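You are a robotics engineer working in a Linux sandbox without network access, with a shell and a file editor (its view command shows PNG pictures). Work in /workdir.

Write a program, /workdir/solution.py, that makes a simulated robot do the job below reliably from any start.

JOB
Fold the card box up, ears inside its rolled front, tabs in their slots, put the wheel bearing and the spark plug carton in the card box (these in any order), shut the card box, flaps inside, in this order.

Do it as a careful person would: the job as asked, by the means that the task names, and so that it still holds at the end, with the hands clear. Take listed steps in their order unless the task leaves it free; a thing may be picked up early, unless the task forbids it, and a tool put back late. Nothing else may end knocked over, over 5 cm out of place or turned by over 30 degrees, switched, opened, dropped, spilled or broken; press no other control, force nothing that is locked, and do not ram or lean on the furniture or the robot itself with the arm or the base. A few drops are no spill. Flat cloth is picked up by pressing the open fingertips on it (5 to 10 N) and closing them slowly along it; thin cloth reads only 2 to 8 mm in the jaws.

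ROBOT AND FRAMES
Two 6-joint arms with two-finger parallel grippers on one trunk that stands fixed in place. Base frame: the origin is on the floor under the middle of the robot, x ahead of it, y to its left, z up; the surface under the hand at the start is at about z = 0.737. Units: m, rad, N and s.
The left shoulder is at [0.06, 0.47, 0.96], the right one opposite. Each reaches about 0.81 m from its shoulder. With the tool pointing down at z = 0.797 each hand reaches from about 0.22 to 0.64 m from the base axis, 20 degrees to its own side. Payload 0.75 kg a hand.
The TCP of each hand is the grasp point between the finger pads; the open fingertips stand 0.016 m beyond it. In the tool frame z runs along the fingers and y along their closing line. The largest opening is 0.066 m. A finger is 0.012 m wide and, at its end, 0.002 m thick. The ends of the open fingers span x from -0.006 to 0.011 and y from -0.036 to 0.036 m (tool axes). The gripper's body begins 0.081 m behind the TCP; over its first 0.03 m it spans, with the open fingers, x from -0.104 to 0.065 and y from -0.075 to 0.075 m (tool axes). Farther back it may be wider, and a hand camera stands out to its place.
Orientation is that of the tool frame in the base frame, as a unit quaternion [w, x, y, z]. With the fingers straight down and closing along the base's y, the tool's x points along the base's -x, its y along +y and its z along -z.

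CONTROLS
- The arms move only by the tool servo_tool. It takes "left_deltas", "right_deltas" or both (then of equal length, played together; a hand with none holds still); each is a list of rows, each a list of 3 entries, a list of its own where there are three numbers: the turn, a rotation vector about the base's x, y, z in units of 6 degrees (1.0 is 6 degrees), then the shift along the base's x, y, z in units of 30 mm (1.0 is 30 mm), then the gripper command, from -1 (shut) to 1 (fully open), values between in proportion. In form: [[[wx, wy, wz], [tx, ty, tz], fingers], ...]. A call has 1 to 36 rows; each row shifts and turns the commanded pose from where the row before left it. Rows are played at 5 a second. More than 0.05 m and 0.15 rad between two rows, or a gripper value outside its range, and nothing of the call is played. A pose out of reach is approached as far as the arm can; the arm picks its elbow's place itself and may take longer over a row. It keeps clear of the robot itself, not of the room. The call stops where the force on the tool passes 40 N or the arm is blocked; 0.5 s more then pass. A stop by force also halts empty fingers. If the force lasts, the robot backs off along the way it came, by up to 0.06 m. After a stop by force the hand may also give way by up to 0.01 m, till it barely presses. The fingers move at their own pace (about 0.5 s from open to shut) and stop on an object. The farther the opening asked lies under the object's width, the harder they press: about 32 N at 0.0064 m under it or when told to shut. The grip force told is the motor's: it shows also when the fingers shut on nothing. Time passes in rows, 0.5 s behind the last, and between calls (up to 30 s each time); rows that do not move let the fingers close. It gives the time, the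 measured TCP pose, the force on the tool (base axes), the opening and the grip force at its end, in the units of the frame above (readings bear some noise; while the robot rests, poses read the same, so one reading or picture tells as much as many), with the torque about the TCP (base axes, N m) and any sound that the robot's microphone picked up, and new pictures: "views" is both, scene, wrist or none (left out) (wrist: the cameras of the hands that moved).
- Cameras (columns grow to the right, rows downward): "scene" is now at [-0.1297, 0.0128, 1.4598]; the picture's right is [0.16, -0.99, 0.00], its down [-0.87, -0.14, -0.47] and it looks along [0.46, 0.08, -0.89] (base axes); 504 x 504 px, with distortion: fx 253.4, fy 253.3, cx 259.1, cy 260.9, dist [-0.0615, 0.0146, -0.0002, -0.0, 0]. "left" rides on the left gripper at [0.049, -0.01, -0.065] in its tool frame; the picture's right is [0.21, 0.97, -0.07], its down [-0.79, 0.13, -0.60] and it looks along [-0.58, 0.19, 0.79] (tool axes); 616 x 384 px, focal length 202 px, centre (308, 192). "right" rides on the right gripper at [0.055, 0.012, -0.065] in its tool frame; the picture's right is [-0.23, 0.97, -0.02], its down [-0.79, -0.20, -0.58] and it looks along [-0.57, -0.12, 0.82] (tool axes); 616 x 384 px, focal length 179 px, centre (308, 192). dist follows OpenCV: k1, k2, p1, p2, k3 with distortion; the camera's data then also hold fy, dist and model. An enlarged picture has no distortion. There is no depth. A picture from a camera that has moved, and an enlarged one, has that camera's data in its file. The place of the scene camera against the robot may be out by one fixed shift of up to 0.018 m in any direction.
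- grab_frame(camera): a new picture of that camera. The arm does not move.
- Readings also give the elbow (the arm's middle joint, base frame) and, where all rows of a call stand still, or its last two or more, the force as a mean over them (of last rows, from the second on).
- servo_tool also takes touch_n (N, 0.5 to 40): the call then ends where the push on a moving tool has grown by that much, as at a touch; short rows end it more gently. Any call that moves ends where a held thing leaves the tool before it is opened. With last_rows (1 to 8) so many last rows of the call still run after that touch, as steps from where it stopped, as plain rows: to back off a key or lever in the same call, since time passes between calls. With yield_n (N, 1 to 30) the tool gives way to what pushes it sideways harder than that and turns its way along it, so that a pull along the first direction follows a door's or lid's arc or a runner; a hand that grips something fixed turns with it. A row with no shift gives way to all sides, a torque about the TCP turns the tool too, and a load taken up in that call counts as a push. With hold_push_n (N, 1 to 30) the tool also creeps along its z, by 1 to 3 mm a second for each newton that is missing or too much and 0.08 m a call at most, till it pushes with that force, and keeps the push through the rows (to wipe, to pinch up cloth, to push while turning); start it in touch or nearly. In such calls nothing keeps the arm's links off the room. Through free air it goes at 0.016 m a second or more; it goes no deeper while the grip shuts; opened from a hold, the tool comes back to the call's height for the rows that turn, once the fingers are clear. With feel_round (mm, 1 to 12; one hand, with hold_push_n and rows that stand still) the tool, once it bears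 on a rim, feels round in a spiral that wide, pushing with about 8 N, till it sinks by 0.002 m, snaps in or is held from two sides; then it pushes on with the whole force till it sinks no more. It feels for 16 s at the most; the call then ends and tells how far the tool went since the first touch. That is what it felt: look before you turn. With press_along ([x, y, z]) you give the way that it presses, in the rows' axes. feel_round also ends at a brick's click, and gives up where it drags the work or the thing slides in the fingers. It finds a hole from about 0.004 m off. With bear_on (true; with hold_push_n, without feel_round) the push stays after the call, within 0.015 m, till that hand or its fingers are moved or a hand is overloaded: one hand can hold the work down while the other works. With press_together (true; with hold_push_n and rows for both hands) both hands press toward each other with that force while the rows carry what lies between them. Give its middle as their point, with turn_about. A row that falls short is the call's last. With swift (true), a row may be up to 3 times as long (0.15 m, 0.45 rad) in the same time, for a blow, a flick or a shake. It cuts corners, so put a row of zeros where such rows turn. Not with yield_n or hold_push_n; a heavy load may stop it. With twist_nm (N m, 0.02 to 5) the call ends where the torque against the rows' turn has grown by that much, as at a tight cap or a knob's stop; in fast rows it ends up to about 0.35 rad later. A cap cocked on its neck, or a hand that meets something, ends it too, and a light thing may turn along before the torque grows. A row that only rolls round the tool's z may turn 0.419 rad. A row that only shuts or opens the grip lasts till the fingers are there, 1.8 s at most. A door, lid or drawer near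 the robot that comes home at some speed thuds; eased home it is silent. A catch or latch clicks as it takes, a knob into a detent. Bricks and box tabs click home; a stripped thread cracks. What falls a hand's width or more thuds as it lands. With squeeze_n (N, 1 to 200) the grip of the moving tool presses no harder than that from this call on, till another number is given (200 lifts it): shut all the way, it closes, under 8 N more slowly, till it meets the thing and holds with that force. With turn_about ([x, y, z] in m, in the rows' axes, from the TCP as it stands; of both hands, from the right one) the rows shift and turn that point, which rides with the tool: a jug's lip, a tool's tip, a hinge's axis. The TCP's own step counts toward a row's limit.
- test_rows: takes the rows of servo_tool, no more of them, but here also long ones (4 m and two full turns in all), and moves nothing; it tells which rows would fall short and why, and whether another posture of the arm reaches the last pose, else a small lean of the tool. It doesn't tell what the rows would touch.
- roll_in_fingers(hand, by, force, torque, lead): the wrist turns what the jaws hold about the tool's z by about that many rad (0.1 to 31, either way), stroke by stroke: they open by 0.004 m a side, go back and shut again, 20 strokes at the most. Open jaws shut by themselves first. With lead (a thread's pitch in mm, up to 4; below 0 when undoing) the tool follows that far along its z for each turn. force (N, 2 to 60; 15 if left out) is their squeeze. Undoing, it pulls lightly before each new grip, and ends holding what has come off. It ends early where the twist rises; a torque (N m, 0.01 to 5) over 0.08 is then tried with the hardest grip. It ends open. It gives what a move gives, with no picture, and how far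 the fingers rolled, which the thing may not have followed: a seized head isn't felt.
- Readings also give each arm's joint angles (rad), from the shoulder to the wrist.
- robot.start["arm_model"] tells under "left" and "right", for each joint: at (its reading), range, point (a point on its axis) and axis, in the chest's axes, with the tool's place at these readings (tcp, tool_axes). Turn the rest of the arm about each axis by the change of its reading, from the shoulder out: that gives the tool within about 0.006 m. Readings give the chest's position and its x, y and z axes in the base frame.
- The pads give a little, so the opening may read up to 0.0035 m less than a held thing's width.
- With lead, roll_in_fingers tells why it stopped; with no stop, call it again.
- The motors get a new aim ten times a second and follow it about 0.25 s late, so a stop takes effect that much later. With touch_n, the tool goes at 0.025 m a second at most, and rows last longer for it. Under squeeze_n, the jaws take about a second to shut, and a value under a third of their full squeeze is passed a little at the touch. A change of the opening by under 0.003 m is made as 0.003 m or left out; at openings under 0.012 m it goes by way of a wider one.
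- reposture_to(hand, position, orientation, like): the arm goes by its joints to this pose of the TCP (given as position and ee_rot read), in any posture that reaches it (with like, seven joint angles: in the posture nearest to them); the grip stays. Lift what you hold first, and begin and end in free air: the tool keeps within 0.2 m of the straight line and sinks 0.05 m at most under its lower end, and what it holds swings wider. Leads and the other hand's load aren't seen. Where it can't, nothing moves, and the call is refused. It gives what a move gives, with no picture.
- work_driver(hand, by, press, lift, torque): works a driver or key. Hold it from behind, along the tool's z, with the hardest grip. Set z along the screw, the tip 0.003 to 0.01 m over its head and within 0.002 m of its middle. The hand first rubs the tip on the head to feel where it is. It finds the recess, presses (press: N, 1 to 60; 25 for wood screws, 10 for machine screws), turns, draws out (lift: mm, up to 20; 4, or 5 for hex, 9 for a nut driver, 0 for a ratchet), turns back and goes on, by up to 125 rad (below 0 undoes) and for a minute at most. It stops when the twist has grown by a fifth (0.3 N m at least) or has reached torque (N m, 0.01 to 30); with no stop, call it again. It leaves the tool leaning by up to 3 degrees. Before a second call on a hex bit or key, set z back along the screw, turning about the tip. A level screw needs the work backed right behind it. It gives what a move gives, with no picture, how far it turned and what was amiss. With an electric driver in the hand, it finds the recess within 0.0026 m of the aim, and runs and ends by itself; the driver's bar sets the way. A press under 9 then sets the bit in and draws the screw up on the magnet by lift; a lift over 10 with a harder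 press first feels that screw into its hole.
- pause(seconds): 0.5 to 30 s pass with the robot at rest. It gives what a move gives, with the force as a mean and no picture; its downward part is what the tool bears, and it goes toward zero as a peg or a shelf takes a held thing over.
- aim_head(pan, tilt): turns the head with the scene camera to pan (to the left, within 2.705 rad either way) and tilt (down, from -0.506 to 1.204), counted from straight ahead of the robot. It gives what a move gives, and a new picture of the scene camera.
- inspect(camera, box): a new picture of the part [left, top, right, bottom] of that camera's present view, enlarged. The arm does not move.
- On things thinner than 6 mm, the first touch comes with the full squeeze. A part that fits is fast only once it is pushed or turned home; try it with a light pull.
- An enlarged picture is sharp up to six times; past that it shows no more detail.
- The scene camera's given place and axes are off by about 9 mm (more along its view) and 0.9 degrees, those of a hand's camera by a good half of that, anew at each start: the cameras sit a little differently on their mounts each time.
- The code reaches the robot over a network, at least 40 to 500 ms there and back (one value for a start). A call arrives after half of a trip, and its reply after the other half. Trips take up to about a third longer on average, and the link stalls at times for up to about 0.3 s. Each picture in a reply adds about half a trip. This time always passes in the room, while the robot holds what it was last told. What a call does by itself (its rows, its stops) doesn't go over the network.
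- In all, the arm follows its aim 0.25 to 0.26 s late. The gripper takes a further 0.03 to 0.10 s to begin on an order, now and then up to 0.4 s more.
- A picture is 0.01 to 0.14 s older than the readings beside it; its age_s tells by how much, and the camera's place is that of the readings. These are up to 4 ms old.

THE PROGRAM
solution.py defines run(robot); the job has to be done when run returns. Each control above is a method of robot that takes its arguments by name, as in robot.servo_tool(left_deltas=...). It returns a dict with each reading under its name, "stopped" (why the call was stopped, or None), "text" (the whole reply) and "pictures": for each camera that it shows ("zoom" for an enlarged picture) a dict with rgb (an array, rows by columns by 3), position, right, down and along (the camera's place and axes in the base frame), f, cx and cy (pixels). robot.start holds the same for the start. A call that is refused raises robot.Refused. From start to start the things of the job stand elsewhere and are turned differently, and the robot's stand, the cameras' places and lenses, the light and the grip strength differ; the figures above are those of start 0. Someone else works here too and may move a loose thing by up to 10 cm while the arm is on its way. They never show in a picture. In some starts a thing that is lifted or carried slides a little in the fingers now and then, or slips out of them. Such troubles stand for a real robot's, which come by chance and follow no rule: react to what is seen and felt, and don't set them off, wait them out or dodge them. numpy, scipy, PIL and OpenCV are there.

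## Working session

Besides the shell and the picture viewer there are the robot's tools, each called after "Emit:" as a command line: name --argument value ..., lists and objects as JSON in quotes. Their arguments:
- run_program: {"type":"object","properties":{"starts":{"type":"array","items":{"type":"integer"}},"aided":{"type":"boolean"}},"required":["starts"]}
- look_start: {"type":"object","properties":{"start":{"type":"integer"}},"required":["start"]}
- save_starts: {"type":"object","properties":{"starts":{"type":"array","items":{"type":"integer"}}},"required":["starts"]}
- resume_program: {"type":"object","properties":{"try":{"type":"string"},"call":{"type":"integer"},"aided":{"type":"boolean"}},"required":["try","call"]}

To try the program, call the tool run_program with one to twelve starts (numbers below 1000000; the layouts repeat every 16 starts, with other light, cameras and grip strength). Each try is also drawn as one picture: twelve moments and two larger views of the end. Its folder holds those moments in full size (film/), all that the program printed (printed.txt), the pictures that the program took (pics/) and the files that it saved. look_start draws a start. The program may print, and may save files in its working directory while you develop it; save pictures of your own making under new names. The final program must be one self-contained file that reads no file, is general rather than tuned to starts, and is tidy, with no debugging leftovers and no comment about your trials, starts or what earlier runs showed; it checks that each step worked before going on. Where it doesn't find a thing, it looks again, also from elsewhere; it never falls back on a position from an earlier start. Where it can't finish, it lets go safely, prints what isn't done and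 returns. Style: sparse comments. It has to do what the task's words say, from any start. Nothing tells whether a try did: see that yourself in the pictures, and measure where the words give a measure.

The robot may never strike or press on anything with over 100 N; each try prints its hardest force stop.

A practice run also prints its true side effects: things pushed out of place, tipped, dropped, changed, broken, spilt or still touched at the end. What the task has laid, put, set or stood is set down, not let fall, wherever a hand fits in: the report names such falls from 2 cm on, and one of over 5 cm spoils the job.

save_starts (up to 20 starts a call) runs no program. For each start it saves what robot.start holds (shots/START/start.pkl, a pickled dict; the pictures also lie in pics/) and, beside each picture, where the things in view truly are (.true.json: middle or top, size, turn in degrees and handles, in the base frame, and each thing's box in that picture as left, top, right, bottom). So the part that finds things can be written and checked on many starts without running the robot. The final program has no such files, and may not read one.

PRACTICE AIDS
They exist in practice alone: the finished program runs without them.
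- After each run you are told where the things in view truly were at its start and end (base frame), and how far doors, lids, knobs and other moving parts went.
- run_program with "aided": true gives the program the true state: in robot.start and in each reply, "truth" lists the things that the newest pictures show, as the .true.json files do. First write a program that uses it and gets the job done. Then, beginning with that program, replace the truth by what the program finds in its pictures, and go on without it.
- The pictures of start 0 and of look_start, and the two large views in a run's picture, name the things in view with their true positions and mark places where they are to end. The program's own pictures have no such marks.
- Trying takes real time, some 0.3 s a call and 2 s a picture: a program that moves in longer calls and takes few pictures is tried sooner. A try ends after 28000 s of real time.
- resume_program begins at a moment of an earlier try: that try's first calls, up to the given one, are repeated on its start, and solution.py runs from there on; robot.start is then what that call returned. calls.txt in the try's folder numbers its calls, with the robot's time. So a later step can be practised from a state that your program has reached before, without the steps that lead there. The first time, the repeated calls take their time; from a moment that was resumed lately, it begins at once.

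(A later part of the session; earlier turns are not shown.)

```bash
cd /workdir && cat src/24_model.py src/30_base.py
```

```text
# ---------------------------------------------------------------- the box as it is folded

def mirrored(half):
    return half + [(-x, y) for x, y in half[::-1]]


def build_panels():
    """For each panel: its parent, a point on its crease, the way it leads from there, and its flat outline."""
    panels = {
        "bottom": (None, None, None, mirrored([(81.5, -71.5), (81.5, 71.5)])),
        "front": ("bottom", (0, -71.5), (0, -1), mirrored([(83, -119.7), (83, -71.5)])),
        "top": ("front", (0, -119.7), (0, -1), mirrored([(78.9, -126.3), (79.2, -119.7)])),
        "inner": ("top", (0, -126.3), (0, -1), mirrored([(27.8, -172.9), (29.5, -175.8), (61, -175.8), (62.4, -172.9),
                                                         (76.2, -172.9), (78.9, -126.3)])),
        "back": ("bottom", (0, 71.5), (0, 1), mirrored([(81.5, 71.5), (81.5, 119.7)])),
        "lid": ("back", (0, 119.7), (0, 1), mirrored([(77.3, 119.7), (77.3, 253)])),
        "flap": ("lid", (0, 253), (0, 1), mirrored([(72.1, 253), (60.9, 292.7)]))}
    for s in (1, -1):
        for name, parent, point, way, outline in (
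                ("side", "bottom", (81.5, 0), (1, 0), [(81.5, -68), (129.7, -68), (129.7, 68), (81.5, 68)]),
                ("front ear", ("side", s), (0, -68), (0, -1),
                 [(85, -128.6), (117.6, -128.6), (128, -109), (128, -68), (85, -68)]),
                ("back ear", ("side", s), (0, 68), (0, 1),
                 [(85, 68), (128, 68), (128, 103.5), (118.1, 123.6), (85, 123.6)]),
                ("wing", "lid", (77, 0), (1, 0), [(77, 126.3), (85.1, 127.5), (92.8, 132.6), (101.4, 141.9),
                                                  (109.4, 154.2), (117.3, 170), (117.3, 230.6), (77, 246)])):
            panels[name, s] = parent, (s * point[0], point[1]), (s * way[0], way[1]), [(s * x, y) for x, y in outline[::s]]
    return panels


PANELS = build_panels()
FLAT = {name: 0.0 for name in PANELS if name != "bottom"}


def cut_sides(name):
    """Which sides of a panel's outline are cut edges and not creases."""
    creases = [(vec(*point), vec(*way)) for other, (parent, point, way, _) in PANELS.items()
               if parent and name in (other, parent)]
    outline = np.array(PANELS[name][3])
    return [not any(abs((a - point) @ way) + abs((b - point) @ way) < 1 for point, way in creases)
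            for a, b in zip(outline, np.roll(outline, -1, 0))]


def panel_frames(place, angles):
    """For each panel, the turn and shift that take its flat coordinates into the room."""
    frames = {"bottom": (place.axes, place.origin)}
    for name in FLAT:
        parent, point, way, _ = PANELS[name]
        pivot, turn = vec(*point, CARD / 2), turned(vec(way[1], -way[0], 0) * angles[name])
        axes, origin = frames[parent]
        frames[name] = axes @ turn, origin + axes @ (pivot - turn @ pivot)
    return frames


def box_points(place, angles):
    return np.vstack([(edge_points(np.array(PANELS[name][3]), 6)[0] + CARD / 2 * UP) @ axes.T + origin
                      for name, (axes, origin) in panel_frames(place, angles).items()])


def render(view, place, angles):
    """A drawing of the box at twice the view's size, card light and cut edges darker, with its depths."""
    size = 2 * np.array(view.rgb.shape[:2])
    shade, depth = np.zeros(size, np.float32), np.full(size, 1e5, np.float32)
    for name, (axes, origin) in panel_frames(place, angles).items():
        outer = np.pad(PANELS[name][3], ((0, 0), (0, 1))) @ axes.T + origin
        inner = outer + CARD * axes[:, 2]
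        faces = [(inner, axes[:, 2], 1.0), (outer, -axes[:, 2], 1.0)]
        for i, cut in enumerate(cut_sides(name)):
            j = (i + 1) % len(outer)
            normal = unit(np.cross(outer[j] - outer[i], axes[:, 2]))
            faces.append((np.array([outer[i], outer[j], inner[j], inner[i]]), normal, 0.35 if cut or normal[2] < 0.3 else 1.0))
        for corners, normal, light in faces:
            distance = normal @ (corners[0] - view.position)
            pixels = 2 * view.project(corners) + 0.5
            low, high = np.maximum(pixels.min(0).astype(int), 0), np.minimum(pixels.max(0).astype(int) + 2, size[::-1])
            if distance > -1 or np.any(high <= low):
                continue
            mask = np.zeros(high[::-1] - low[::-1], np.uint8)
            cv2.fillPoly(mask, [np.round((pixels - low) * 16).astype(np.int32)], 1, shift=4)
            u, v = (((np.arange(low[k], high[k]) - 0.5) / 2 - view.centre[k]) / view.f for k in (0, 1))
            n, far = normal @ view.axes, (corners - view.position) @ view.axes[:, 2]
            z = np.clip(distance / np.minimum(n[0] * u + n[1] * v[:, None] + n[2], -1e-6), far.min(), far.max())
            window = np.s_[low[1]:high[1], low[0]:high[0]]
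            nearer = (mask > 0) & (z < depth[window])
            depth[window][nearer], shade[window][nearer] = z[nearer], light * (0.8 + 0.2 * normal[2])
    return shade, depth


def bands(picture, pixels, normals, reach):
    """Samples of a picture on narrow bands across edges: by edge, by step across it, by step along it."""
    steps = np.arange(-reach - 0.5, reach + 0.51, 0.5)
    along = normals[:, ::-1] * (1, -1)
    spots = (pixels[:, None] + normals[:, None] * steps[:, None])[:, :, None] \
        + along[:, None, None] * np.arange(-4, 4.1)[:, None]
    return map_coordinates(picture, [spots[..., 1], spots[..., 0]], order=1, mode="nearest")


def plain_card(view, *band):
    """How much the picture looks like a face of card along bands: warm and light, and not dashed as cut edges are."""
    rgb = cv2.GaussianBlur(view.rgb.astype(np.float32), (0, 0), 0.6)
    return bands(warmth(rgb), *band).mean(2) - 1.5 * bands(np.sqrt(rgb[..., :2].sum(2) + 20), *band).std(2)


def slope(profiles):
    return profiles[:, 2:] - profiles[:, :-2]


def match_edges(view, place, angles, reach):
    """Seeks the drawing's edges in the picture: panel numbers, flat points, pixels, normals and how well they match."""
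    shade, depth = render(view, place, angles)
    drawing = cv2.GaussianBlur(cv2.resize(shade, view.rgb.shape[1::-1], interpolation=cv2.INTER_AREA), (0, 0), 1.0)
    parts = []
    for number, (name, (axes, origin)) in enumerate(panel_frames(place, angles).items()):
        points, outward = edge_points(np.array(PANELS[name][3]))
        points[:, 2] = CARD * (axes[:, 2] @ (view.position - origin) > 0)
        parts.append((np.full(len(points), number), points, points @ axes.T + origin, np.cross(outward, UP) @ axes.T))
    numbers, points, spots, along = (np.concatenate(part) for part in zip(*parts))
    pixels = view.project(spots)
    normals = (view.project(spots + along) - pixels)[:, ::-1] * (1, -1)
    normals /= np.linalg.norm(normals, axis=1)[:, None] + 1e-9
    behind = map_coordinates(cv2.dilate(depth, np.ones((3, 3))), (2 * pixels.T + 0.5)[::-1], order=0, mode="nearest")
    expected = slope(bands(drawing, pixels, normals, 4).mean(2))
    seen = view.holds(pixels) & ((spots - view.position) @ view.axes[:, 2] < behind + 3) \
        & (np.abs(expected[:, 6:11]).max(1) > 0.09) & ~view.hides(spots)
    numbers, points, pixels, normals, expected = (a[seen] for a in (numbers, points, pixels, normals, expected))
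    windows = np.lib.stride_tricks.sliding_window_view(slope(plain_card(view, pixels, normals, reach + 4.5)), 17, 1)
    fit = np.einsum("ijk,ik->ij", windows, expected) / np.linalg.norm(expected, axis=1)[:, None]
    likeness = fit / np.sqrt(np.sum(windows ** 2, 2) + 0.3)
    rows, k = np.arange(len(fit)), (fit * np.maximum(likeness, 0) ** 2)[:, 1:-1].argmax(1) + 1
    a, b, c = fit[rows, k - 1], fit[rows, k], fit[rows, k + 1]
    offset = k / 2 - reach - 0.5 + np.clip(0.25 * (a - c) / np.minimum(a - 2 * b + c, -1e-6), -0.5, 0.5)
    good = (likeness[rows, k] > 0.6) & (b >= np.maximum(a, c))
    return numbers, points, pixels + normals * offset[:, None], normals, good


def fit_box(views, place, angles, spreads, reaches=(12, 6, 3, 2)):
    """Fits the box's place, and the crease angles named in spreads; also gives the share of edges that agree."""
    names, guess = list(spreads), angles
    for reach in reaches:
        matches = [match_edges(view, place, angles, reach) for view in views]
        agree = np.concatenate([match[-1] for match in matches])
        if agree.sum() < 30:
            return place, angles, 0.0

        def unpack(x, start=place):
            return Place(start.origin + vec(x[0], x[1], 0), start.yaw + x[2]), {**guess, **dict(zip(names, x[3:]))}

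        def misfit(x):
            axes, origins = (np.array(part) for part in zip(*panel_frames(*unpack(x)).values()))
            error = np.concatenate([
                np.sum((view.project(np.einsum("ijk,ik->ij", axes[numbers], points) + origins[numbers]) - pixels) * normals, 1)
                for view, (numbers, points, pixels, normals, _) in zip(views, matches)])[agree] / max(reach / 6, 0.6)
            return np.append(np.sign(error) * np.sqrt(np.log1p(error ** 2)),
                             [2 * (a - guess[name]) / spreads[name] for name, a in zip(names, x[3:])])

        found = least_squares(misfit, [0, 0, 0] + [angles[name] for name in names], method="lm", xtol=1e-4, ftol=1e-4)
        place, angles = unpack(found.x)
    return place, angles, np.sum(np.abs(found.fun[:agree.sum()]) < 1.3) / len(agree)


def seek_box(view, place, angles):
    """Rough place of a box that is not where it was, from the slopes of its drawing."""
    def slopes(picture):
        picture = cv2.GaussianBlur(cv2.resize(picture, (252, 252), interpolation=cv2.INTER_AREA), (0, 0), 1.5)
        field = np.dstack(np.gradient(picture))
        return field / (np.linalg.norm(field, axis=2, keepdims=True) + 0.2)

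    seen, best = slopes(warmth(view.rgb)), (-np.inf, place)
    middle = view.on_level(view.centre, place.origin[2])
    for yaw in place.yaw + np.arange(-30, 31, 3):
        trial = Place(middle - about_z(yaw) @ vec(0, 55, 0), yaw)
        drawn = slopes(8 * render(view, trial, angles)[0])
        score = cv2.matchTemplate(np.pad(seen, ((70, 70), (70, 70), (0, 0))), drawn, cv2.TM_CCORR)
        i, j = np.unravel_index(score.argmax(), score.shape)
        if score[i, j] > best[0]:
            pixel = view.project(trial.origin) + vec(j - 70, i - 70) * len(view.rgb) / 252
            best = score[i, j], Place(view.on_level(pixel, place.origin[2]), yaw)
    return best[1]


def support(views, place, angles):
    """Counts the edges that show where they should against those that do not."""
    return sum(np.sum(match_edges(view, place, angles, 2.5)[-1] - 0.5) for view in views)


# ---------------------------------------------------------------- the things to pack

class Item:
    """Where a thing lies: the middle of its foot, the heading of its length, its width and its length."""

    def __init__(self, foot, heading, width, length):
        self.foot, self.heading, self.width, self.length = foot, heading, width, length

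    def moved(self, foot, heading):
        return Item(foot, heading, self.width, self.length)

    def rim(self):
        """Points round its top."""
        if self.length == self.width:
            return self.foot + [(self.width / 2 * cos(a), self.width / 2 * sin(a), 20) for a in range(0, 360, 20)]
        points = edge_points(np.array(mirrored([(self.length / 2, -self.width / 2), (self.length / 2, self.width / 2)])), 8)[0]
        return self.foot + points @ about_z(self.heading).T + 22 * UP


def spot_bearing(view, near, radius):
    """The bearing, by its red seal between two steel rings."""
    xs, ys = (np.arange(c - radius, c + radius) for c in near[:2])
    top = view.from_above(xs, ys, near[2] + 18).astype(np.float32)
    redness, best = top[..., 0] - top[..., 1], (35.0, None)
    distance = np.hypot(*np.mgrid[-30:31, -30:31])
    for size in np.arange(44, 61, 2.0):
        seal, inner, outer = (np.clip(1.5 * (width * size - np.abs(distance - middle * size)), 0, 1)
                              for middle, width in ((0.365, 0.058), (0.26, 0.04), (0.47, 0.04)))
        score = np.minimum(*(cv2.filter2D(redness, -1, seal / seal.sum() - steel / steel.sum()) for steel in (inner, outer)))
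        i, j = np.unravel_index(score.argmax(), score.shape)
        if score[i, j] > best[0]:
            best = score[i, j], Item(vec(xs[i], ys[j], near[2]), 0.0, size, size)
    return best[1]


def spot_carton(view, near, radius):
    """The carton, as a blue patch with the outline of a long block whose lower part may be in the shade."""
    red, green, blue = cv2.GaussianBlur(view.rgb.astype(np.float32), (0, 0), 0.8).transpose(2, 0, 1)
    mask = ((blue > 1.6 * red + 8) & (blue > 1.08 * green)).astype(np.uint8)
    mask = cv2.morphologyEx(cv2.morphologyEx(mask, cv2.MORPH_CLOSE, np.ones((9, 9))), cv2.MORPH_OPEN, np.ones((3, 3)))
    ways = np.array([(cos(a), sin(a)) for a in range(0, 360, 6)]).T
    block = np.array([(x, y, z) for x in (-0.5, 0.5) for y in (-0.5, 0.5) for z in (0, 1)])
    usual, best = vec(88, 24, 22, 2), (2.5, None)
    for patch in cv2.findContours(mask, cv2.RETR_EXTERNAL, cv2.CHAIN_APPROX_SIMPLE)[0]:
        patch = patch[:, 0].astype(float)
        (x, y), sides, turn = cv2.minAreaRect(view.on_level(patch, near[2] + 11)[:, :2].astype(np.float32))
        if not 65 < max(sides) < 140 or min(sides) < 15 or np.hypot(x - near[0], y - near[1]) > 1.5 * radius:
            continue
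        scale = np.linalg.norm(vec(x, y, near[2]) - view.position) / view.f

        def misfit(p):
            corners = np.maximum(block * p[3:6], (-np.inf, -np.inf, p[6]))
            corners = view.project(corners @ about_z(p[2]).T + vec(p[0], p[1], near[2]))
            return np.append(scale * ((corners @ ways).max(0) - (patch @ ways).max(0) - 1), (p[3:] - usual) / vec(2, 0.6, 0.6, 8))

        found = least_squares(misfit, [x, y, turn + 90 * (sides[1] > sides[0]), *usual], loss="soft_l1")
        scatter = np.sqrt(np.mean(found.fun ** 2))
        if scatter < best[0]:
            best = scatter, Item(vec(*found.x[:2], near[2]), found.x[2], found.x[4], found.x[3])
    return best[1]


# ---------------------------------------------------------------- looking and calibrating

NOMINAL_BENCH = 742.0
# Tilt about the way from the shoulder, tilt along it, roll and height of the hand for the calibration pictures.
SURVEY = [(0, 10, 0, 170), (22, 5, 45, 120), (10, 25, 90, 130), (-18, 5, 75, 90), (0, 30, 0, 75),
          (18, 5, -75, 90), (-10, 25, -90, 130), (-22, 5, -45, 120), (0, -12, 0, 110)]


class Bench(Rig):
    """The robot with what it has measured of itself and of the box."""

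    def __init__(self, robot):
        super().__init__(robot)
        self.place = None
        self.angles, self.loose = dict(FLAT), set()
        self.shots, self.surveyed = [], []
        self.scene_fix = np.zeros(3), np.eye(3)
        for arm in self.arms:
            view = View(robot.start["pictures"][arm.side])
            tcp, axes = arm.tcp(arm.measured_q)
            arm.mount, arm.focal = (axes.T @ (view.position - tcp), axes.T @ view.axes), view.f

    def parking(self, arm):
        return vec(330, 60 - 400 * arm.sign, 1000), tool(20 * arm.sign)

    def aim_head(self, pan):
        self.head = self.note(self.robot.aim_head(pan=pan, tilt=0.95))["pictures"]["scene"]

    def zoom(self, point, radius):
        """An enlarged scene picture round a point."""
        head = View(self.head)
        local = (point - head.position - self.scene_fix[0]) @ (self.scene_fix[1] @ head.axes)
        lens = np.array([[head.f, 0, self.head["cx"]], [0, self.head.get("fy", head.f), self.head["cy"]], [0, 0, 1]])
        u, v = cv2.projectPoints(local[None], np.zeros(3), np.zeros(3), lens,
                                 np.array(self.head.get("dist", np.zeros(5)), float))[0].ravel()
        side = len(head.rgb)
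        half = int(np.clip(head.f * radius / local[2], side / 12, side / 2))
        u, v = (int(np.clip(c, half, side - half)) for c in (u, v))
        reply = self.robot.inspect(camera="scene", box=[u - half, v - half, u + half, v + half])
        view = View(reply["pictures"]["zoom"])
        view.position, view.axes = view.position + self.scene_fix[0], self.scene_fix[1] @ view.axes
        return view

    def hand_view(self, arm, reply=None):
        reply = reply or self.robot.grab_frame(camera=arm.side)
        view = View(reply["pictures"][arm.side])
        place_hand_view(view, arm, arm.measured_q, arm.error)
        return view

    def survey_pose(self, arm, sideways, forward, roll, height):
        target = self.place.world((0, 40 - 70 * arm.sign, 0))
        way = unit((target - arm.shoulder) * (1, 1, 0))
        axes = turned(way * sideways) @ tool(np.degrees(np.arctan2(way[1], way[0])), forward, roll)
        sight = axes @ vec(-0.3, 0, 0.95)
        tip = target + sight * (height + 80) / sight[2] - axes @ (arm.mount[0] - TIP)
        tip[2] = max(tip[2], target[2] + 70)
        body = tip[0] - 130 * axes[0, 2]
        tip[0] += np.clip(body, 270, 460) - body
        while arm.solve((tip, axes))[2] < 45:
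            tip -= 10 * way
        return tip, axes

    def survey(self, stations):
        """Calibrates arms and cameras on the flat blank; False if too few of the pictures agree."""
        index, shots = len(self.surveyed), list(self.shots)
        for arm in self.arms:
            for station in stations:
                reply = self.move(arm, self.survey_pose(arm, *station), speed=30, opening=FULL_OPENING, rest=2, views="wrist")
                view = self.hand_view(arm, reply)
                edges = align_view(view, self.place, (12, 5, 3, 2) if index else (40, 25, 12, 5, 3, 2))
                if len(edges[0]) > 70:
                    shots.append((index, arm, arm.measured_q, view, edges))
                view.rgb = None
            self.move(arm, self.parking(arm), speed=35)
        places = self.surveyed + [self.place]
        while all(2 * sum(shot[:2] == (index, arm) for shot in shots) > len(stations) for arm in self.arms):
            places, scatter = calibrate(self.arms, shots, places)
            trace("calibrated", len(shots), places[-1].origin, places[-1].yaw, scatter.mean(), scatter.max())
            if scatter.max() < 1.0:
                self.shots, self.surveyed, self.place = shots, places, places[-1]
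                self.align_scene(self.zoom(self.place.world((0, 58, 0)), 290))
                return True
            del shots[scatter.argmax()]
        return False

    def align_scene(self, view):
        position, axes = view.position, view.axes
        rough = spot_blank(view, self.place.origin[2]) or self.place
        turn = about_z(self.place.yaw - rough.yaw)
        view.position, view.axes = self.place.origin + turn @ (position - rough.origin), turn @ axes
        align_view(view, self.place, (12, 6, 3, 2, 2))
        self.scene_fix = self.scene_fix[0] + view.position - position, view.axes @ axes.T @ self.scene_fix[1]

    def look(self, choices=(), radius=270):
        """Measures where the box stands and how its loose panels lie; choices are angles that some creases may have."""
        views = [self.zoom(self.place.world((0, 55, 20)), radius)]
        single = bool(choices) and len(choices[0]) == 1
        views += [self.hand_view(arm) for arm in self.arms if single and self.place.local(arm.pose[0])[2] > 120]
        for view in views:
            view.covers = np.vstack([arm.balls(arm.measured_q, arm.width) for arm in self.arms])
        spreads = dict.fromkeys(self.loose, 3.0)
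        place, angles, share = fit_box(views[:1], self.place, self.angles, spreads)
        if share < 0.55:
            other = fit_box(views[:1], seek_box(views[0], self.place, self.angles), self.angles, spreads)
            place, angles, share = max((place, angles, share), other, key=lambda fit: fit[2])
        if choices:
            def merit(choice):
                surprise = sum(abs(angle - self.angles[name]) for name, angle in choice.items())
                return support(views, place, {**angles, **choice}) - min(surprise / 2, 5)

            self.loose.update(choices[0])
            spreads.update(dict.fromkeys(choices[0], 10.0))
            fits = [fit_box(views, place, {**angles, **choice}, spreads, (6, 3, 2))
                    for choice in sorted(choices, key=merit)[-1 if single else -6:]]
            place, angles, closer = max(fits, key=lambda fit: fit[2])
            share = max(share, closer)
        judge(self, views, place, angles, choices, share)
        if share < 0.36:
            raise Failed("the box is not in sight")
        self.place, self.angles = place, angles
```

```bash
cd /workdir && cat src/40_fold.py
```

```text
# ---------------------------------------------------------------- folding

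X, Y = vec(1, 0, 0), vec(0, 1, 0)
TRAVEL = 85.0
BACK_CREASE = vec(0, 72, 1.5)


def pad(axes, facing, opening):
    """From the fingertip whose pad faces this way to the point between the fingertips."""
    return axes[:, 1] * np.sign(axes[:, 1] @ facing) * opening / 2


def on_lid(back, lid, along, off):
    """A point outside the lid, for given angles of the back wall and the lid."""
    return BACK_CREASE + about_x(back) @ (48.5 * Y + about_x(lid) @ vec(0, along, -off))


class Folder(Bench):
    """The moves that fold the box. Points and tool axes are given in the box's axes."""

    def at(self, arm):
        return self.place.local(arm.pose[0])

    def go(self, arm, axes, *points, **options):
        return self.move(arm, *[self.place.pose(point, axes) for point in points], **options)

    def path(self, arm, steps):
        """One row for each step: (point, axes, opening) or (point, axes, opening, push)."""
        return [(arm.solve(self.place.pose(*step[:2])), step[2], self.place.axes @ (step[3] if step[3:] else np.zeros(3)))
                for step in steps]

    def trail(self, arm, steps, **options):
        return self.play({arm: self.path(arm, steps)}, **options)

    def easing(self, arm):
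        tip, axes = arm.goal
        return [(arm.solve((tip + UP * 5 * s ** 2, axes)), arm.opening, arm.push * max(0, 1 - 1.3 * s))
                for s in np.linspace(0, 1, 9)[1:]]

    def rise(self, arm, height=TRAVEL):
        tip, axes = arm.goal
        if arm.push.any():
            self.play({arm: self.easing(arm)}, exact=False)
        climb = self.place.origin[2] + height - tip[2]
        if climb > 1:
            self.move(arm, (tip + UP * climb, axes), speed=18, exact=False)

    def hover(self, arm, axes, point, opening=None, height=TRAVEL):
        """Brings the hand over a point, above the walls."""
        self.rise(arm, height)
        self.swing(arm, self.place.pose(vec(point[0], point[1], height), axes), opening=opening)

    def retire(self, arm):
        self.rise(arm)
        self.swing(arm, self.parking(arm), speed=35)

    def confirm(self):
        before = self.place
        self.look()
        if before.off(self.place) > 9:
            raise Failed("the box has moved")

    def hold(self, arm, x, y, opening, lean=38, skew=0, force=21, slide=0):
        """Pins the box's bottom to the bench."""
        axes = tool((90 - skew) * arm.sign, lean)
        self.hover(arm, axes, (x - slide, y), opening)
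        self.confirm()
        self.go(arm, axes, (x - slide, y, 20), (x, y, 16), speed=15, rest=3)
        self.go(arm, axes, (x, y, 4), speed=3)
        self.press(arm, (0, 0, -force))
        where(self, arm, "hold")
        self.confirm()

    def stand_by(self, *arms):
        for arm in arms:
            self.hover(arm, tool(90 * arm.sign, 25), (10, 60 - 210 * arm.sign), FULL_OPENING, 130)

    def drag(self, target):
        """Slides the flat blank to another place, with a fingertip of each hand on an ear."""
        def pose(arm, point):
            way = point[:2] - arm.shoulder[:2]
            return point, tool(np.degrees(np.arctan2(way[1], way[0])), np.interp(np.linalg.norm(way), (500, 720), (0, 40)))

        def awkward(ears):
            return sum(max(0, abs(start.world(ear)[0] - 390) - 125) for ear in ears) + 20 * (ears[0][0] == ears[1][0])

        start = self.place
        ears = min([(vec(106 * a, 94, CARD), vec(-106 * b, -96, CARD)) for a in (1, -1) for b in (1, -1)], key=awkward)
        for arm, ear in zip(self.arms, ears):
            self.swing(arm, pose(arm, start.world(ear + 55 * UP)), opening=0)
            self.move(arm, pose(arm, start.world(ear + 12 * UP)), speed=15, rest=1)
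            self.move(arm, pose(arm, start.world(ear)), speed=3)
            self.press(arm, (0, 0, -10))
        far = max(np.linalg.norm(target.world(ear) - start.world(ear)) for ear in ears)
        places = start.toward(target, int(far / 7) + 5)
        self.play({arm: [(arm.solve(pose(arm, b.world(ear))), 0, 5 * unit(b.world(ear) - a.world(ear)) - 10 * UP)
                         for a, b in zip(places, places[1:])] for arm, ear in zip(self.arms, ears)}, rest=2)
        self.place = target
        self.play({arm: self.easing(arm) for arm in self.arms})
        for arm in self.arms:
            self.rise(arm)

    def sideways(self, arm, side, lean, tilt):
        """Tool axes with the jaws across the box, the body tilted to the arm's own end and leant to a side."""
        return about_x(tilt * arm.sign) @ about_y(lean * side) @ tool(90 * arm.sign)

    def reach_under(self, arm, first, out):
        """Sets a fingertip on the bench outside an edge and slides it in to the first step of a lift."""
        point, axes, opening, push = first
        self.hover(arm, axes, point + 9 * out, opening)
        self.go(arm, axes, point + 9 * (out + UP), speed=15, rest=2)
        self.trail(arm, [(point + 9 * out + z * UP, axes, opening, min(z - 3, 0) * UP) for z in (6, 3, 1, 0, 0)]
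                   + [(point + d * out, axes, opening, -3 * UP - 2 * out) for d in (7, 5, 3, 1, 0)]
                   + [(point, axes, opening, push - 3 * UP)] * 3)
        where(self, arm, "under")

    def pry(self, angle=38):
        """Breaks the far side's crease: that side is pinned, and the near edge is lifted by friction."""
        arm, axes = self.left, self.sideways(self.left, -1, 9, 0)

        def step(a, force=9):
            way = -X * cos(a) + UP * sin(a)
            return 81.5 * X + 211 * way + pad(axes, X, 60), axes, 60, -force * way

        self.hold(self.right, 95, -10, 0, skew=20, force=18)
        self.reach_under(arm, step(0), -X)
        self.trail(arm, [step(a) for a in (0.5, 1.2, *np.arange(2.5, angle, 2))], rest=10)
        truth("pry")
        where(self, arm)
        self.trail(arm, [step(a, min(9, a - 10)) for a in np.arange(angle, 9, -2.0)])
        self.go(arm, axes, step(10)[0] - 6 * X, speed=4)
        self.rise(arm)
        self.rise(self.right)
        truth("pried")

    def take(self, arm, axes, point):
        """Grips a wall from above."""
        above = point - 30 * axes[:, 2]
        self.hover(arm, axes, above, 30)
        self.go(arm, axes, above, point, speed=12, rest=2)
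        self.grip(arm, 0)
        if not 0.8 < arm.width < 12:
            raise Failed("the wall is not in the jaws")
        arm.carrying = True

    def let_go(self, arm):
        arm.carrying = False
        if arm.push.any():
            self.press(arm, (0, 0, 0))
        self.grip(arm, 28)
        tip, axes = arm.goal
        self.move(arm, (tip - 30 * axes[:, 2], axes), speed=15, exact=False)
        self.rise(arm)

    def free_hands(self):
        for arm in self.arms:
            if arm.carrying or arm.opening == 0 and arm.width > 1:
                self.let_go(arm)
            self.rise(arm)
        self.stand_by(self.right, self.left)

    def regain(self, choices=()):
        """Looks at the box, and again farther round and with the hands out of the way if it is not seen."""
        try:
            self.look(choices)
        except Failed:
            self.free_hands()
            for arm in self.arms:
                self.retire(arm)
            self.look(choices, 400)

    def tip(self, arm, crease, turn):
        """Tips the gripped box about a crease whose panel the other hand pins, which leaves that panel ajar."""
        point, axes = self.place.local(arm.goal[0]), self.place.axes.T @ arm.goal[1]
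        steps = [(crease + turned(turn * s) @ (point - crease), turned(turn * s) @ axes, 0) for s in np.linspace(0, 1, 19)]
        self.trail(arm, steps, rest=12)
        truth("tilted")
        self.trail(arm, steps[:8:-1])
        self.rise(self.left if arm is self.right else self.right, 45)
        self.trail(arm, steps[8::-1], rest=1)

    def fold(self, arm, axes, name, shift, length, angle, dwell):
        """Turns a panel that lies ajar up about its crease and on over to the angle; shift is along the crease."""
        out = vec(*PANELS[name][2], 0)
        crease, first = vec(*PANELS[name][1], CARD / 2) + shift, self.angles[name]
        first += (self.angles["top"] * 0.55 + self.angles["inner"] * 0.45) * (name == "front")
        upright = 90 - np.degrees(np.arcsin(-axes[:, 2] @ out))

        def step(a, effort=1):
            along, under = out * cos(a) + UP * sin(a), out * sin(a) - UP * cos(a)
            back = out * cos(max(a, upright)) + UP * sin(max(a, upright))
            depth = min(length * sin(first) / sin(upright) + (a - first) / 7, 12)
            opening = np.interp(a, (30, 100), (60, 18))
            push = -min(230 / length, (a - first) / 3) * under - np.interp(a, (30, 70), (7, 0)) * along
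            return crease + CARD / 2 * under + length * along - depth * back + pad(axes, -out, opening), axes, opening, effort * push

        def reached():
            tip = self.at(arm) - pad(axes, -out, arm.width) - crease - 5 * abs(axes[2, 0]) * UP
            return np.degrees(np.arctan2(tip[2], tip @ out) + CARD / 2 / np.hypot(tip[2], tip @ out))

        self.reach_under(arm, step(first, first < 20), out)
        aim = angle - 12 * (dwell > 0)
        self.trail(arm, [step(a) for a in np.linspace(first, aim, int(3 + (aim - first) / 5))], rest=2)
        for _ in range(3 * (dwell > 0)):
            short = min(angle - reached(), 15)
            if short > 1:
                self.trail(arm, [step(aim + s * short) for s in (0.3, 0.6, 0.9)], rest=2)
                aim += 0.9 * short
        self.trail(arm, [step(aim)], rest=5 * dwell)
        truth("over %.1f" % reached())
        self.trail(arm, [step(a, 0) for a in np.linspace(aim, 0.55 * angle, 8)])
        self.rise(arm, max(TRAVEL, length + 15))

    def fold_ear(self, arm, side, angle, dwell):
        """Sweeps an ear round with one finger and pinches it toward its side wall."""
        end = -arm.sign

        def axes(a):
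            return self.sideways(arm, side, np.interp(a, (-20, 40), (4 * end - 8, 0)), 28)

        def step(a):
            inner = 81.5 - 38 * sin(a) + np.interp(a, (0, 90, 150), (6, 0, -1))
            outer = np.interp(a, (110, 145), (max(100, inner + 14), 84))
            y = 68 + max(38 * cos(a) + 6 * sin(a), -34)
            return vec(side * (inner + outer) / 2, end * y, np.interp(a, (0, 100), (20, 25))), axes(a), outer - inner

        behind = vec(side * 120, end * 62, 20)
        self.hover(arm, axes(-40), behind, 14)
        self.go(arm, axes(-40), behind, speed=15, rest=1)
        self.go(arm, axes(-40), step(-40)[0], speed=6)
        self.trail(arm, [step(a) for a in np.linspace(-40, angle, 26)], rest=int(5 * dwell))
        truth("ear in %.1f" % arm.width)
        self.trail(arm, [(vec(side * (84 - opening / 2), end * 34, 25), axes(90), opening) for opening in range(30, 61, 6)])
        self.go(arm, axes(90), vec(side * 54, end * 34, 60), speed=6)
        self.rise(arm)

    def lengthways(self, arm, lean, tilt=0):
        """Tool axes with the jaws along the box, the body leant to the arm's own end and tilted to the robot."""
        return about_x(lean * arm.sign) @ about_y(-tilt) @ DOWN

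    def roll_front(self):
        """Stands the front wall up with one finger, rolls the inner wall over the ears and pinches it shut."""
        arm = self.right

        def step(y, z, lean, opening, push=(0, 0, 0)):
            axes = self.lengthways(arm, lean, 16 - lean / 2)
            return vec(0, y, z) + pad(axes, -Y, max(opening, 9)), axes, opening, vec(*push)

        def over(a):
            return step(-71.5 + 42 * sin(a) - 3 * cos(a), 49.4 + 38 * cos(a) + 1.5 * sin(a), np.interp(a, (30, 90), (32, 15)),
                        np.interp(a, (60, 90), (56, 50)), min(5, a / 8) * vec(0, cos(a), -sin(a)))

        def down(a):
            radius, lean = np.interp(a, (0, 60), (36, 40)), np.interp(a, (0, 20), (15, 0))
            y = -66.5 + radius * cos(a) + 1.5 * sin(a)
            return step(y, 49.4 - radius * sin(a) + 1.5 * cos(a), lean, (y + 76) / cos(lean), (0, 0, -5))

        up = [step(-74.5 - 96 * cos(a), 96 * sin(a) - 12, 32, np.interp(a, (40, 90), (14, 56))) for a in np.arange(30, 90, 4.0)]
        self.clicks = 0
        self.hover(arm, up[0][1], up[0][0] - 20 * Y, 14, 110)
        self.go(arm, up[0][1], up[0][0] - 20 * Y, up[0][0], speed=10)
        self.trail(arm, up + [over(a) for a in np.arange(10, 91, 5.0)])
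        truth("over")
        self.trail(arm, [down(a) for a in np.arange(5, 63, 4.0)])
        truth("down")
        self.trail(arm, [step(-75 + max(w, 9), 11, 0, w) for w in (26, 23, 20, 16, 12, 8, 4, 0)], rest=4)
        truth("pinch %.1f" % arm.width)

    def seat_tabs(self):
        """Strokes the pinched inner wall down, in its middle and then over each tab, until both tabs have clicked."""
        arm = self.right
        y, axes = self.at(arm)[1], self.lengthways(arm, 0, 16)
        for x, squeeze in ((0, 4), (0, 8), (0, 12), (0, 12), (30, 12), (30, 14), (-30, 12), (-30, 14)):
            if abs(self.at(arm)[0] - x) > 15:
                self.grip(arm, 15)
                self.go(arm, axes, (x, y + 3, 15), speed=6, rest=1)
            self.grip(arm, 0, squeeze_n=squeeze)
            self.trail(arm, [(vec(x, y, z), axes, 0, -1.5 * squeeze * UP) for z in np.linspace(13, 7, 6)], rest=2)
            truth("seat")
            self.press(arm, (0, 0, 0), squeeze_n=3)
            if self.clicks >= 2:
                break
            self.go(arm, axes, (x, y, 15), speed=3)
        trace("note clicks", self.clicks, x, squeeze)
        self.grip(arm, 24, squeeze_n=200)

    def shift(self, arm, target):
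        """Slides the box by the wall that the hand grips."""
        point, axes = self.place.local(arm.goal[0]), self.place.axes.T @ arm.goal[1]
        self.move(arm, target.pose(point + 2 * UP, axes), speed=10)
        self.move(arm, target.pose(point, axes), rest=1)
        self.place = target

    def lift_lid(self):
        """Breaks the back wall's crease by lifting the lid at its flap."""
        arm, axes = self.left, self.lengthways(self.left, 30)
        point = vec(0, 252, 1.5) - 18 * axes[:, 2]
        self.take(arm, axes, point)
        steps = [(BACK_CREASE + about_x(a) @ (point - BACK_CREASE), about_x(a) @ axes, 0) for a in np.linspace(0, 45, 19)]
        self.trail(arm, steps, rest=8)
        truth("lifted")
        self.trail(arm, steps[:7:-1])
        self.let_go(arm)
        truth("lifted")

    def push_lid_up(self):
        """Stands the back wall up against the ears and starts the lid's own crease."""
        arm, axes = self.left, tool(-90, 45)

        def step(back, lid, along):
            return on_lid(back, lid, along, 5), axes, 44

        self.hover(arm, axes, (0, 290), 44, 130)
        self.go(arm, axes, (0, 280, 35), step(9, 0, 118)[0], speed=15)
        self.trail(arm, [step(a, 0, np.interp(a, (9, 60), (118, 108))) for a in np.linspace(9, 90, 24)])
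        self.trail(arm, [step(90, a, 108 + a / 10) for a in np.linspace(0, 35, 10)], rest=25)
        truth("over")
        self.trail(arm, [step(90 - 50 * s, 35 - 22 * s, 111) for s in np.linspace(0, 1, 14)])
        self.go(arm, axes, step(40, 13, 111)[0] + 50 * Y)

    def astride(self, back, height, lean, opening=FULL_OPENING, push=(0, 0, 0)):
        """A step for the left hand with one fingertip behind the back wall and the other over the lid."""
        axes = self.lengthways(self.left, lean)
        return BACK_CREASE + about_x(back) @ vec(0, height, -1) + pad(axes, -Y, opening), axes, opening, vec(*push)

    def lower_lid(self):
        """Leaves the lid ajar with its wings inside, under the left hand; the right hand backs the box."""
        arm, axes, stop = self.left, self.lengthways(self.left, 35), tool(90, 42)

        def step(back, lid, along):
            return on_lid(back, lid, along, CARD) + pad(axes, Y, FULL_OPENING), axes, FULL_OPENING

        if self.angles["lid"] < 32:
            steps = [step(40 + 50 * s, 13 + 17 * s, 100 - 48 * s) for s in np.linspace(0, 1, 20)] \
                + [step(90, a, np.interp(a, (30, 65), (52, 57))) for a in np.linspace(30, 65, 12)]
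        else:
            # Pushed any farther, a lid that is bent already would catch its wings on the back ears.
            steps = [self.astride(a, 38, 57, 0) for a in np.linspace(35, 90, 18)] \
                + [self.astride(90, 42, 57, opening, -4 * Y) for opening in np.linspace(0, FULL_OPENING, 8)] \
                + [self.astride(90, 42 - 5 * s, 57 - 22 * s, push=-4 * Y) for s in np.linspace(0, 1, 12)]
        self.hover(self.right, stop, (0, -92), 44)
        self.go(self.right, stop, (0, -92, 36), (0, -76, 36), speed=10)
        self.swing(arm, self.place.pose(steps[0][0] + vec(0, 30, 10), steps[0][1]), opening=steps[0][2])
        self.confirm()
        self.go(arm, steps[0][1], steps[0][0])
        self.trail(arm, steps, rest=3)

    def tuck_flap(self, angle):
        """Bends the flap in and lowers it behind the front wall, then presses the lid level.

        The flap's spring is what keeps the box shut, so it is bent no farther than it needs to be.
        """
        left, right, axes = self.left, self.right, tool(90, 42)

        def both(lid, flap, short=0.0):
            force = np.interp(flap, (58, 100), (0, 5))
            point = on_lid(90, lid, 133.8, 0) + about_x(90 + lid + flap) @ vec(0, np.interp(lid, (71.5, 78), (30, 17)), -CARD / 2)
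            return (self.astride(90, np.interp(lid, (63, 78), (36.5, 40)), np.interp(lid, (63, 77), (35, 18))),
                    (point + vec(0, short - 3.7, -3.3), axes, 44, force * about_x(90 + lid + flap)[:, 2]))

        def together(steps):
            self.play({arm: self.path(arm, own) for arm, own in zip(self.arms, zip(*steps))}, rest=2)

        self.go(right, axes, (0, -100, max(self.at(right)[2], 50)), (0, -100, 110), (0, -86, 104), speed=12)
        self.go(left, *both(64, 35)[0][1::-1], speed=2)
        together([both(64, flap) for flap in np.linspace(35, angle - 4, 18)])
        truth("flap in")
        lag = [(arm.goal[0] - arm.pose[0]) @ self.place.axes[:, 1] for arm in self.arms]
        trace("note lag", lag[0], lag[1])
        together([both(lid, angle - np.interp(lid, (64, 68, 73, 78), (4, 0, 0, 8)), np.clip(lag[1] - lag[0], -3, 5))
                  for lid in np.linspace(64, 78, 12)])
        truth("flap down")
        self.press(right, (0, 0, 0))
        self.go(right, axes, (0, -80, 70), (0, -75, 105), (0, -45, 100), (0, -45, 88), speed=10)
        self.go(right, axes, (0, -48, 53), speed=3, rest=24)
        truth("pressed")
        self.go(right, axes, (0, -48, 95), (0, -110, 110), speed=15)

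    def leave_lid(self):
        self.press(self.left, (0, 0, 0))
        self.go(self.left, self.lengthways(self.left, 20), *(self.at(self.left) + [(0, 12, 8), (0, 30, 60)]), speed=6)
```

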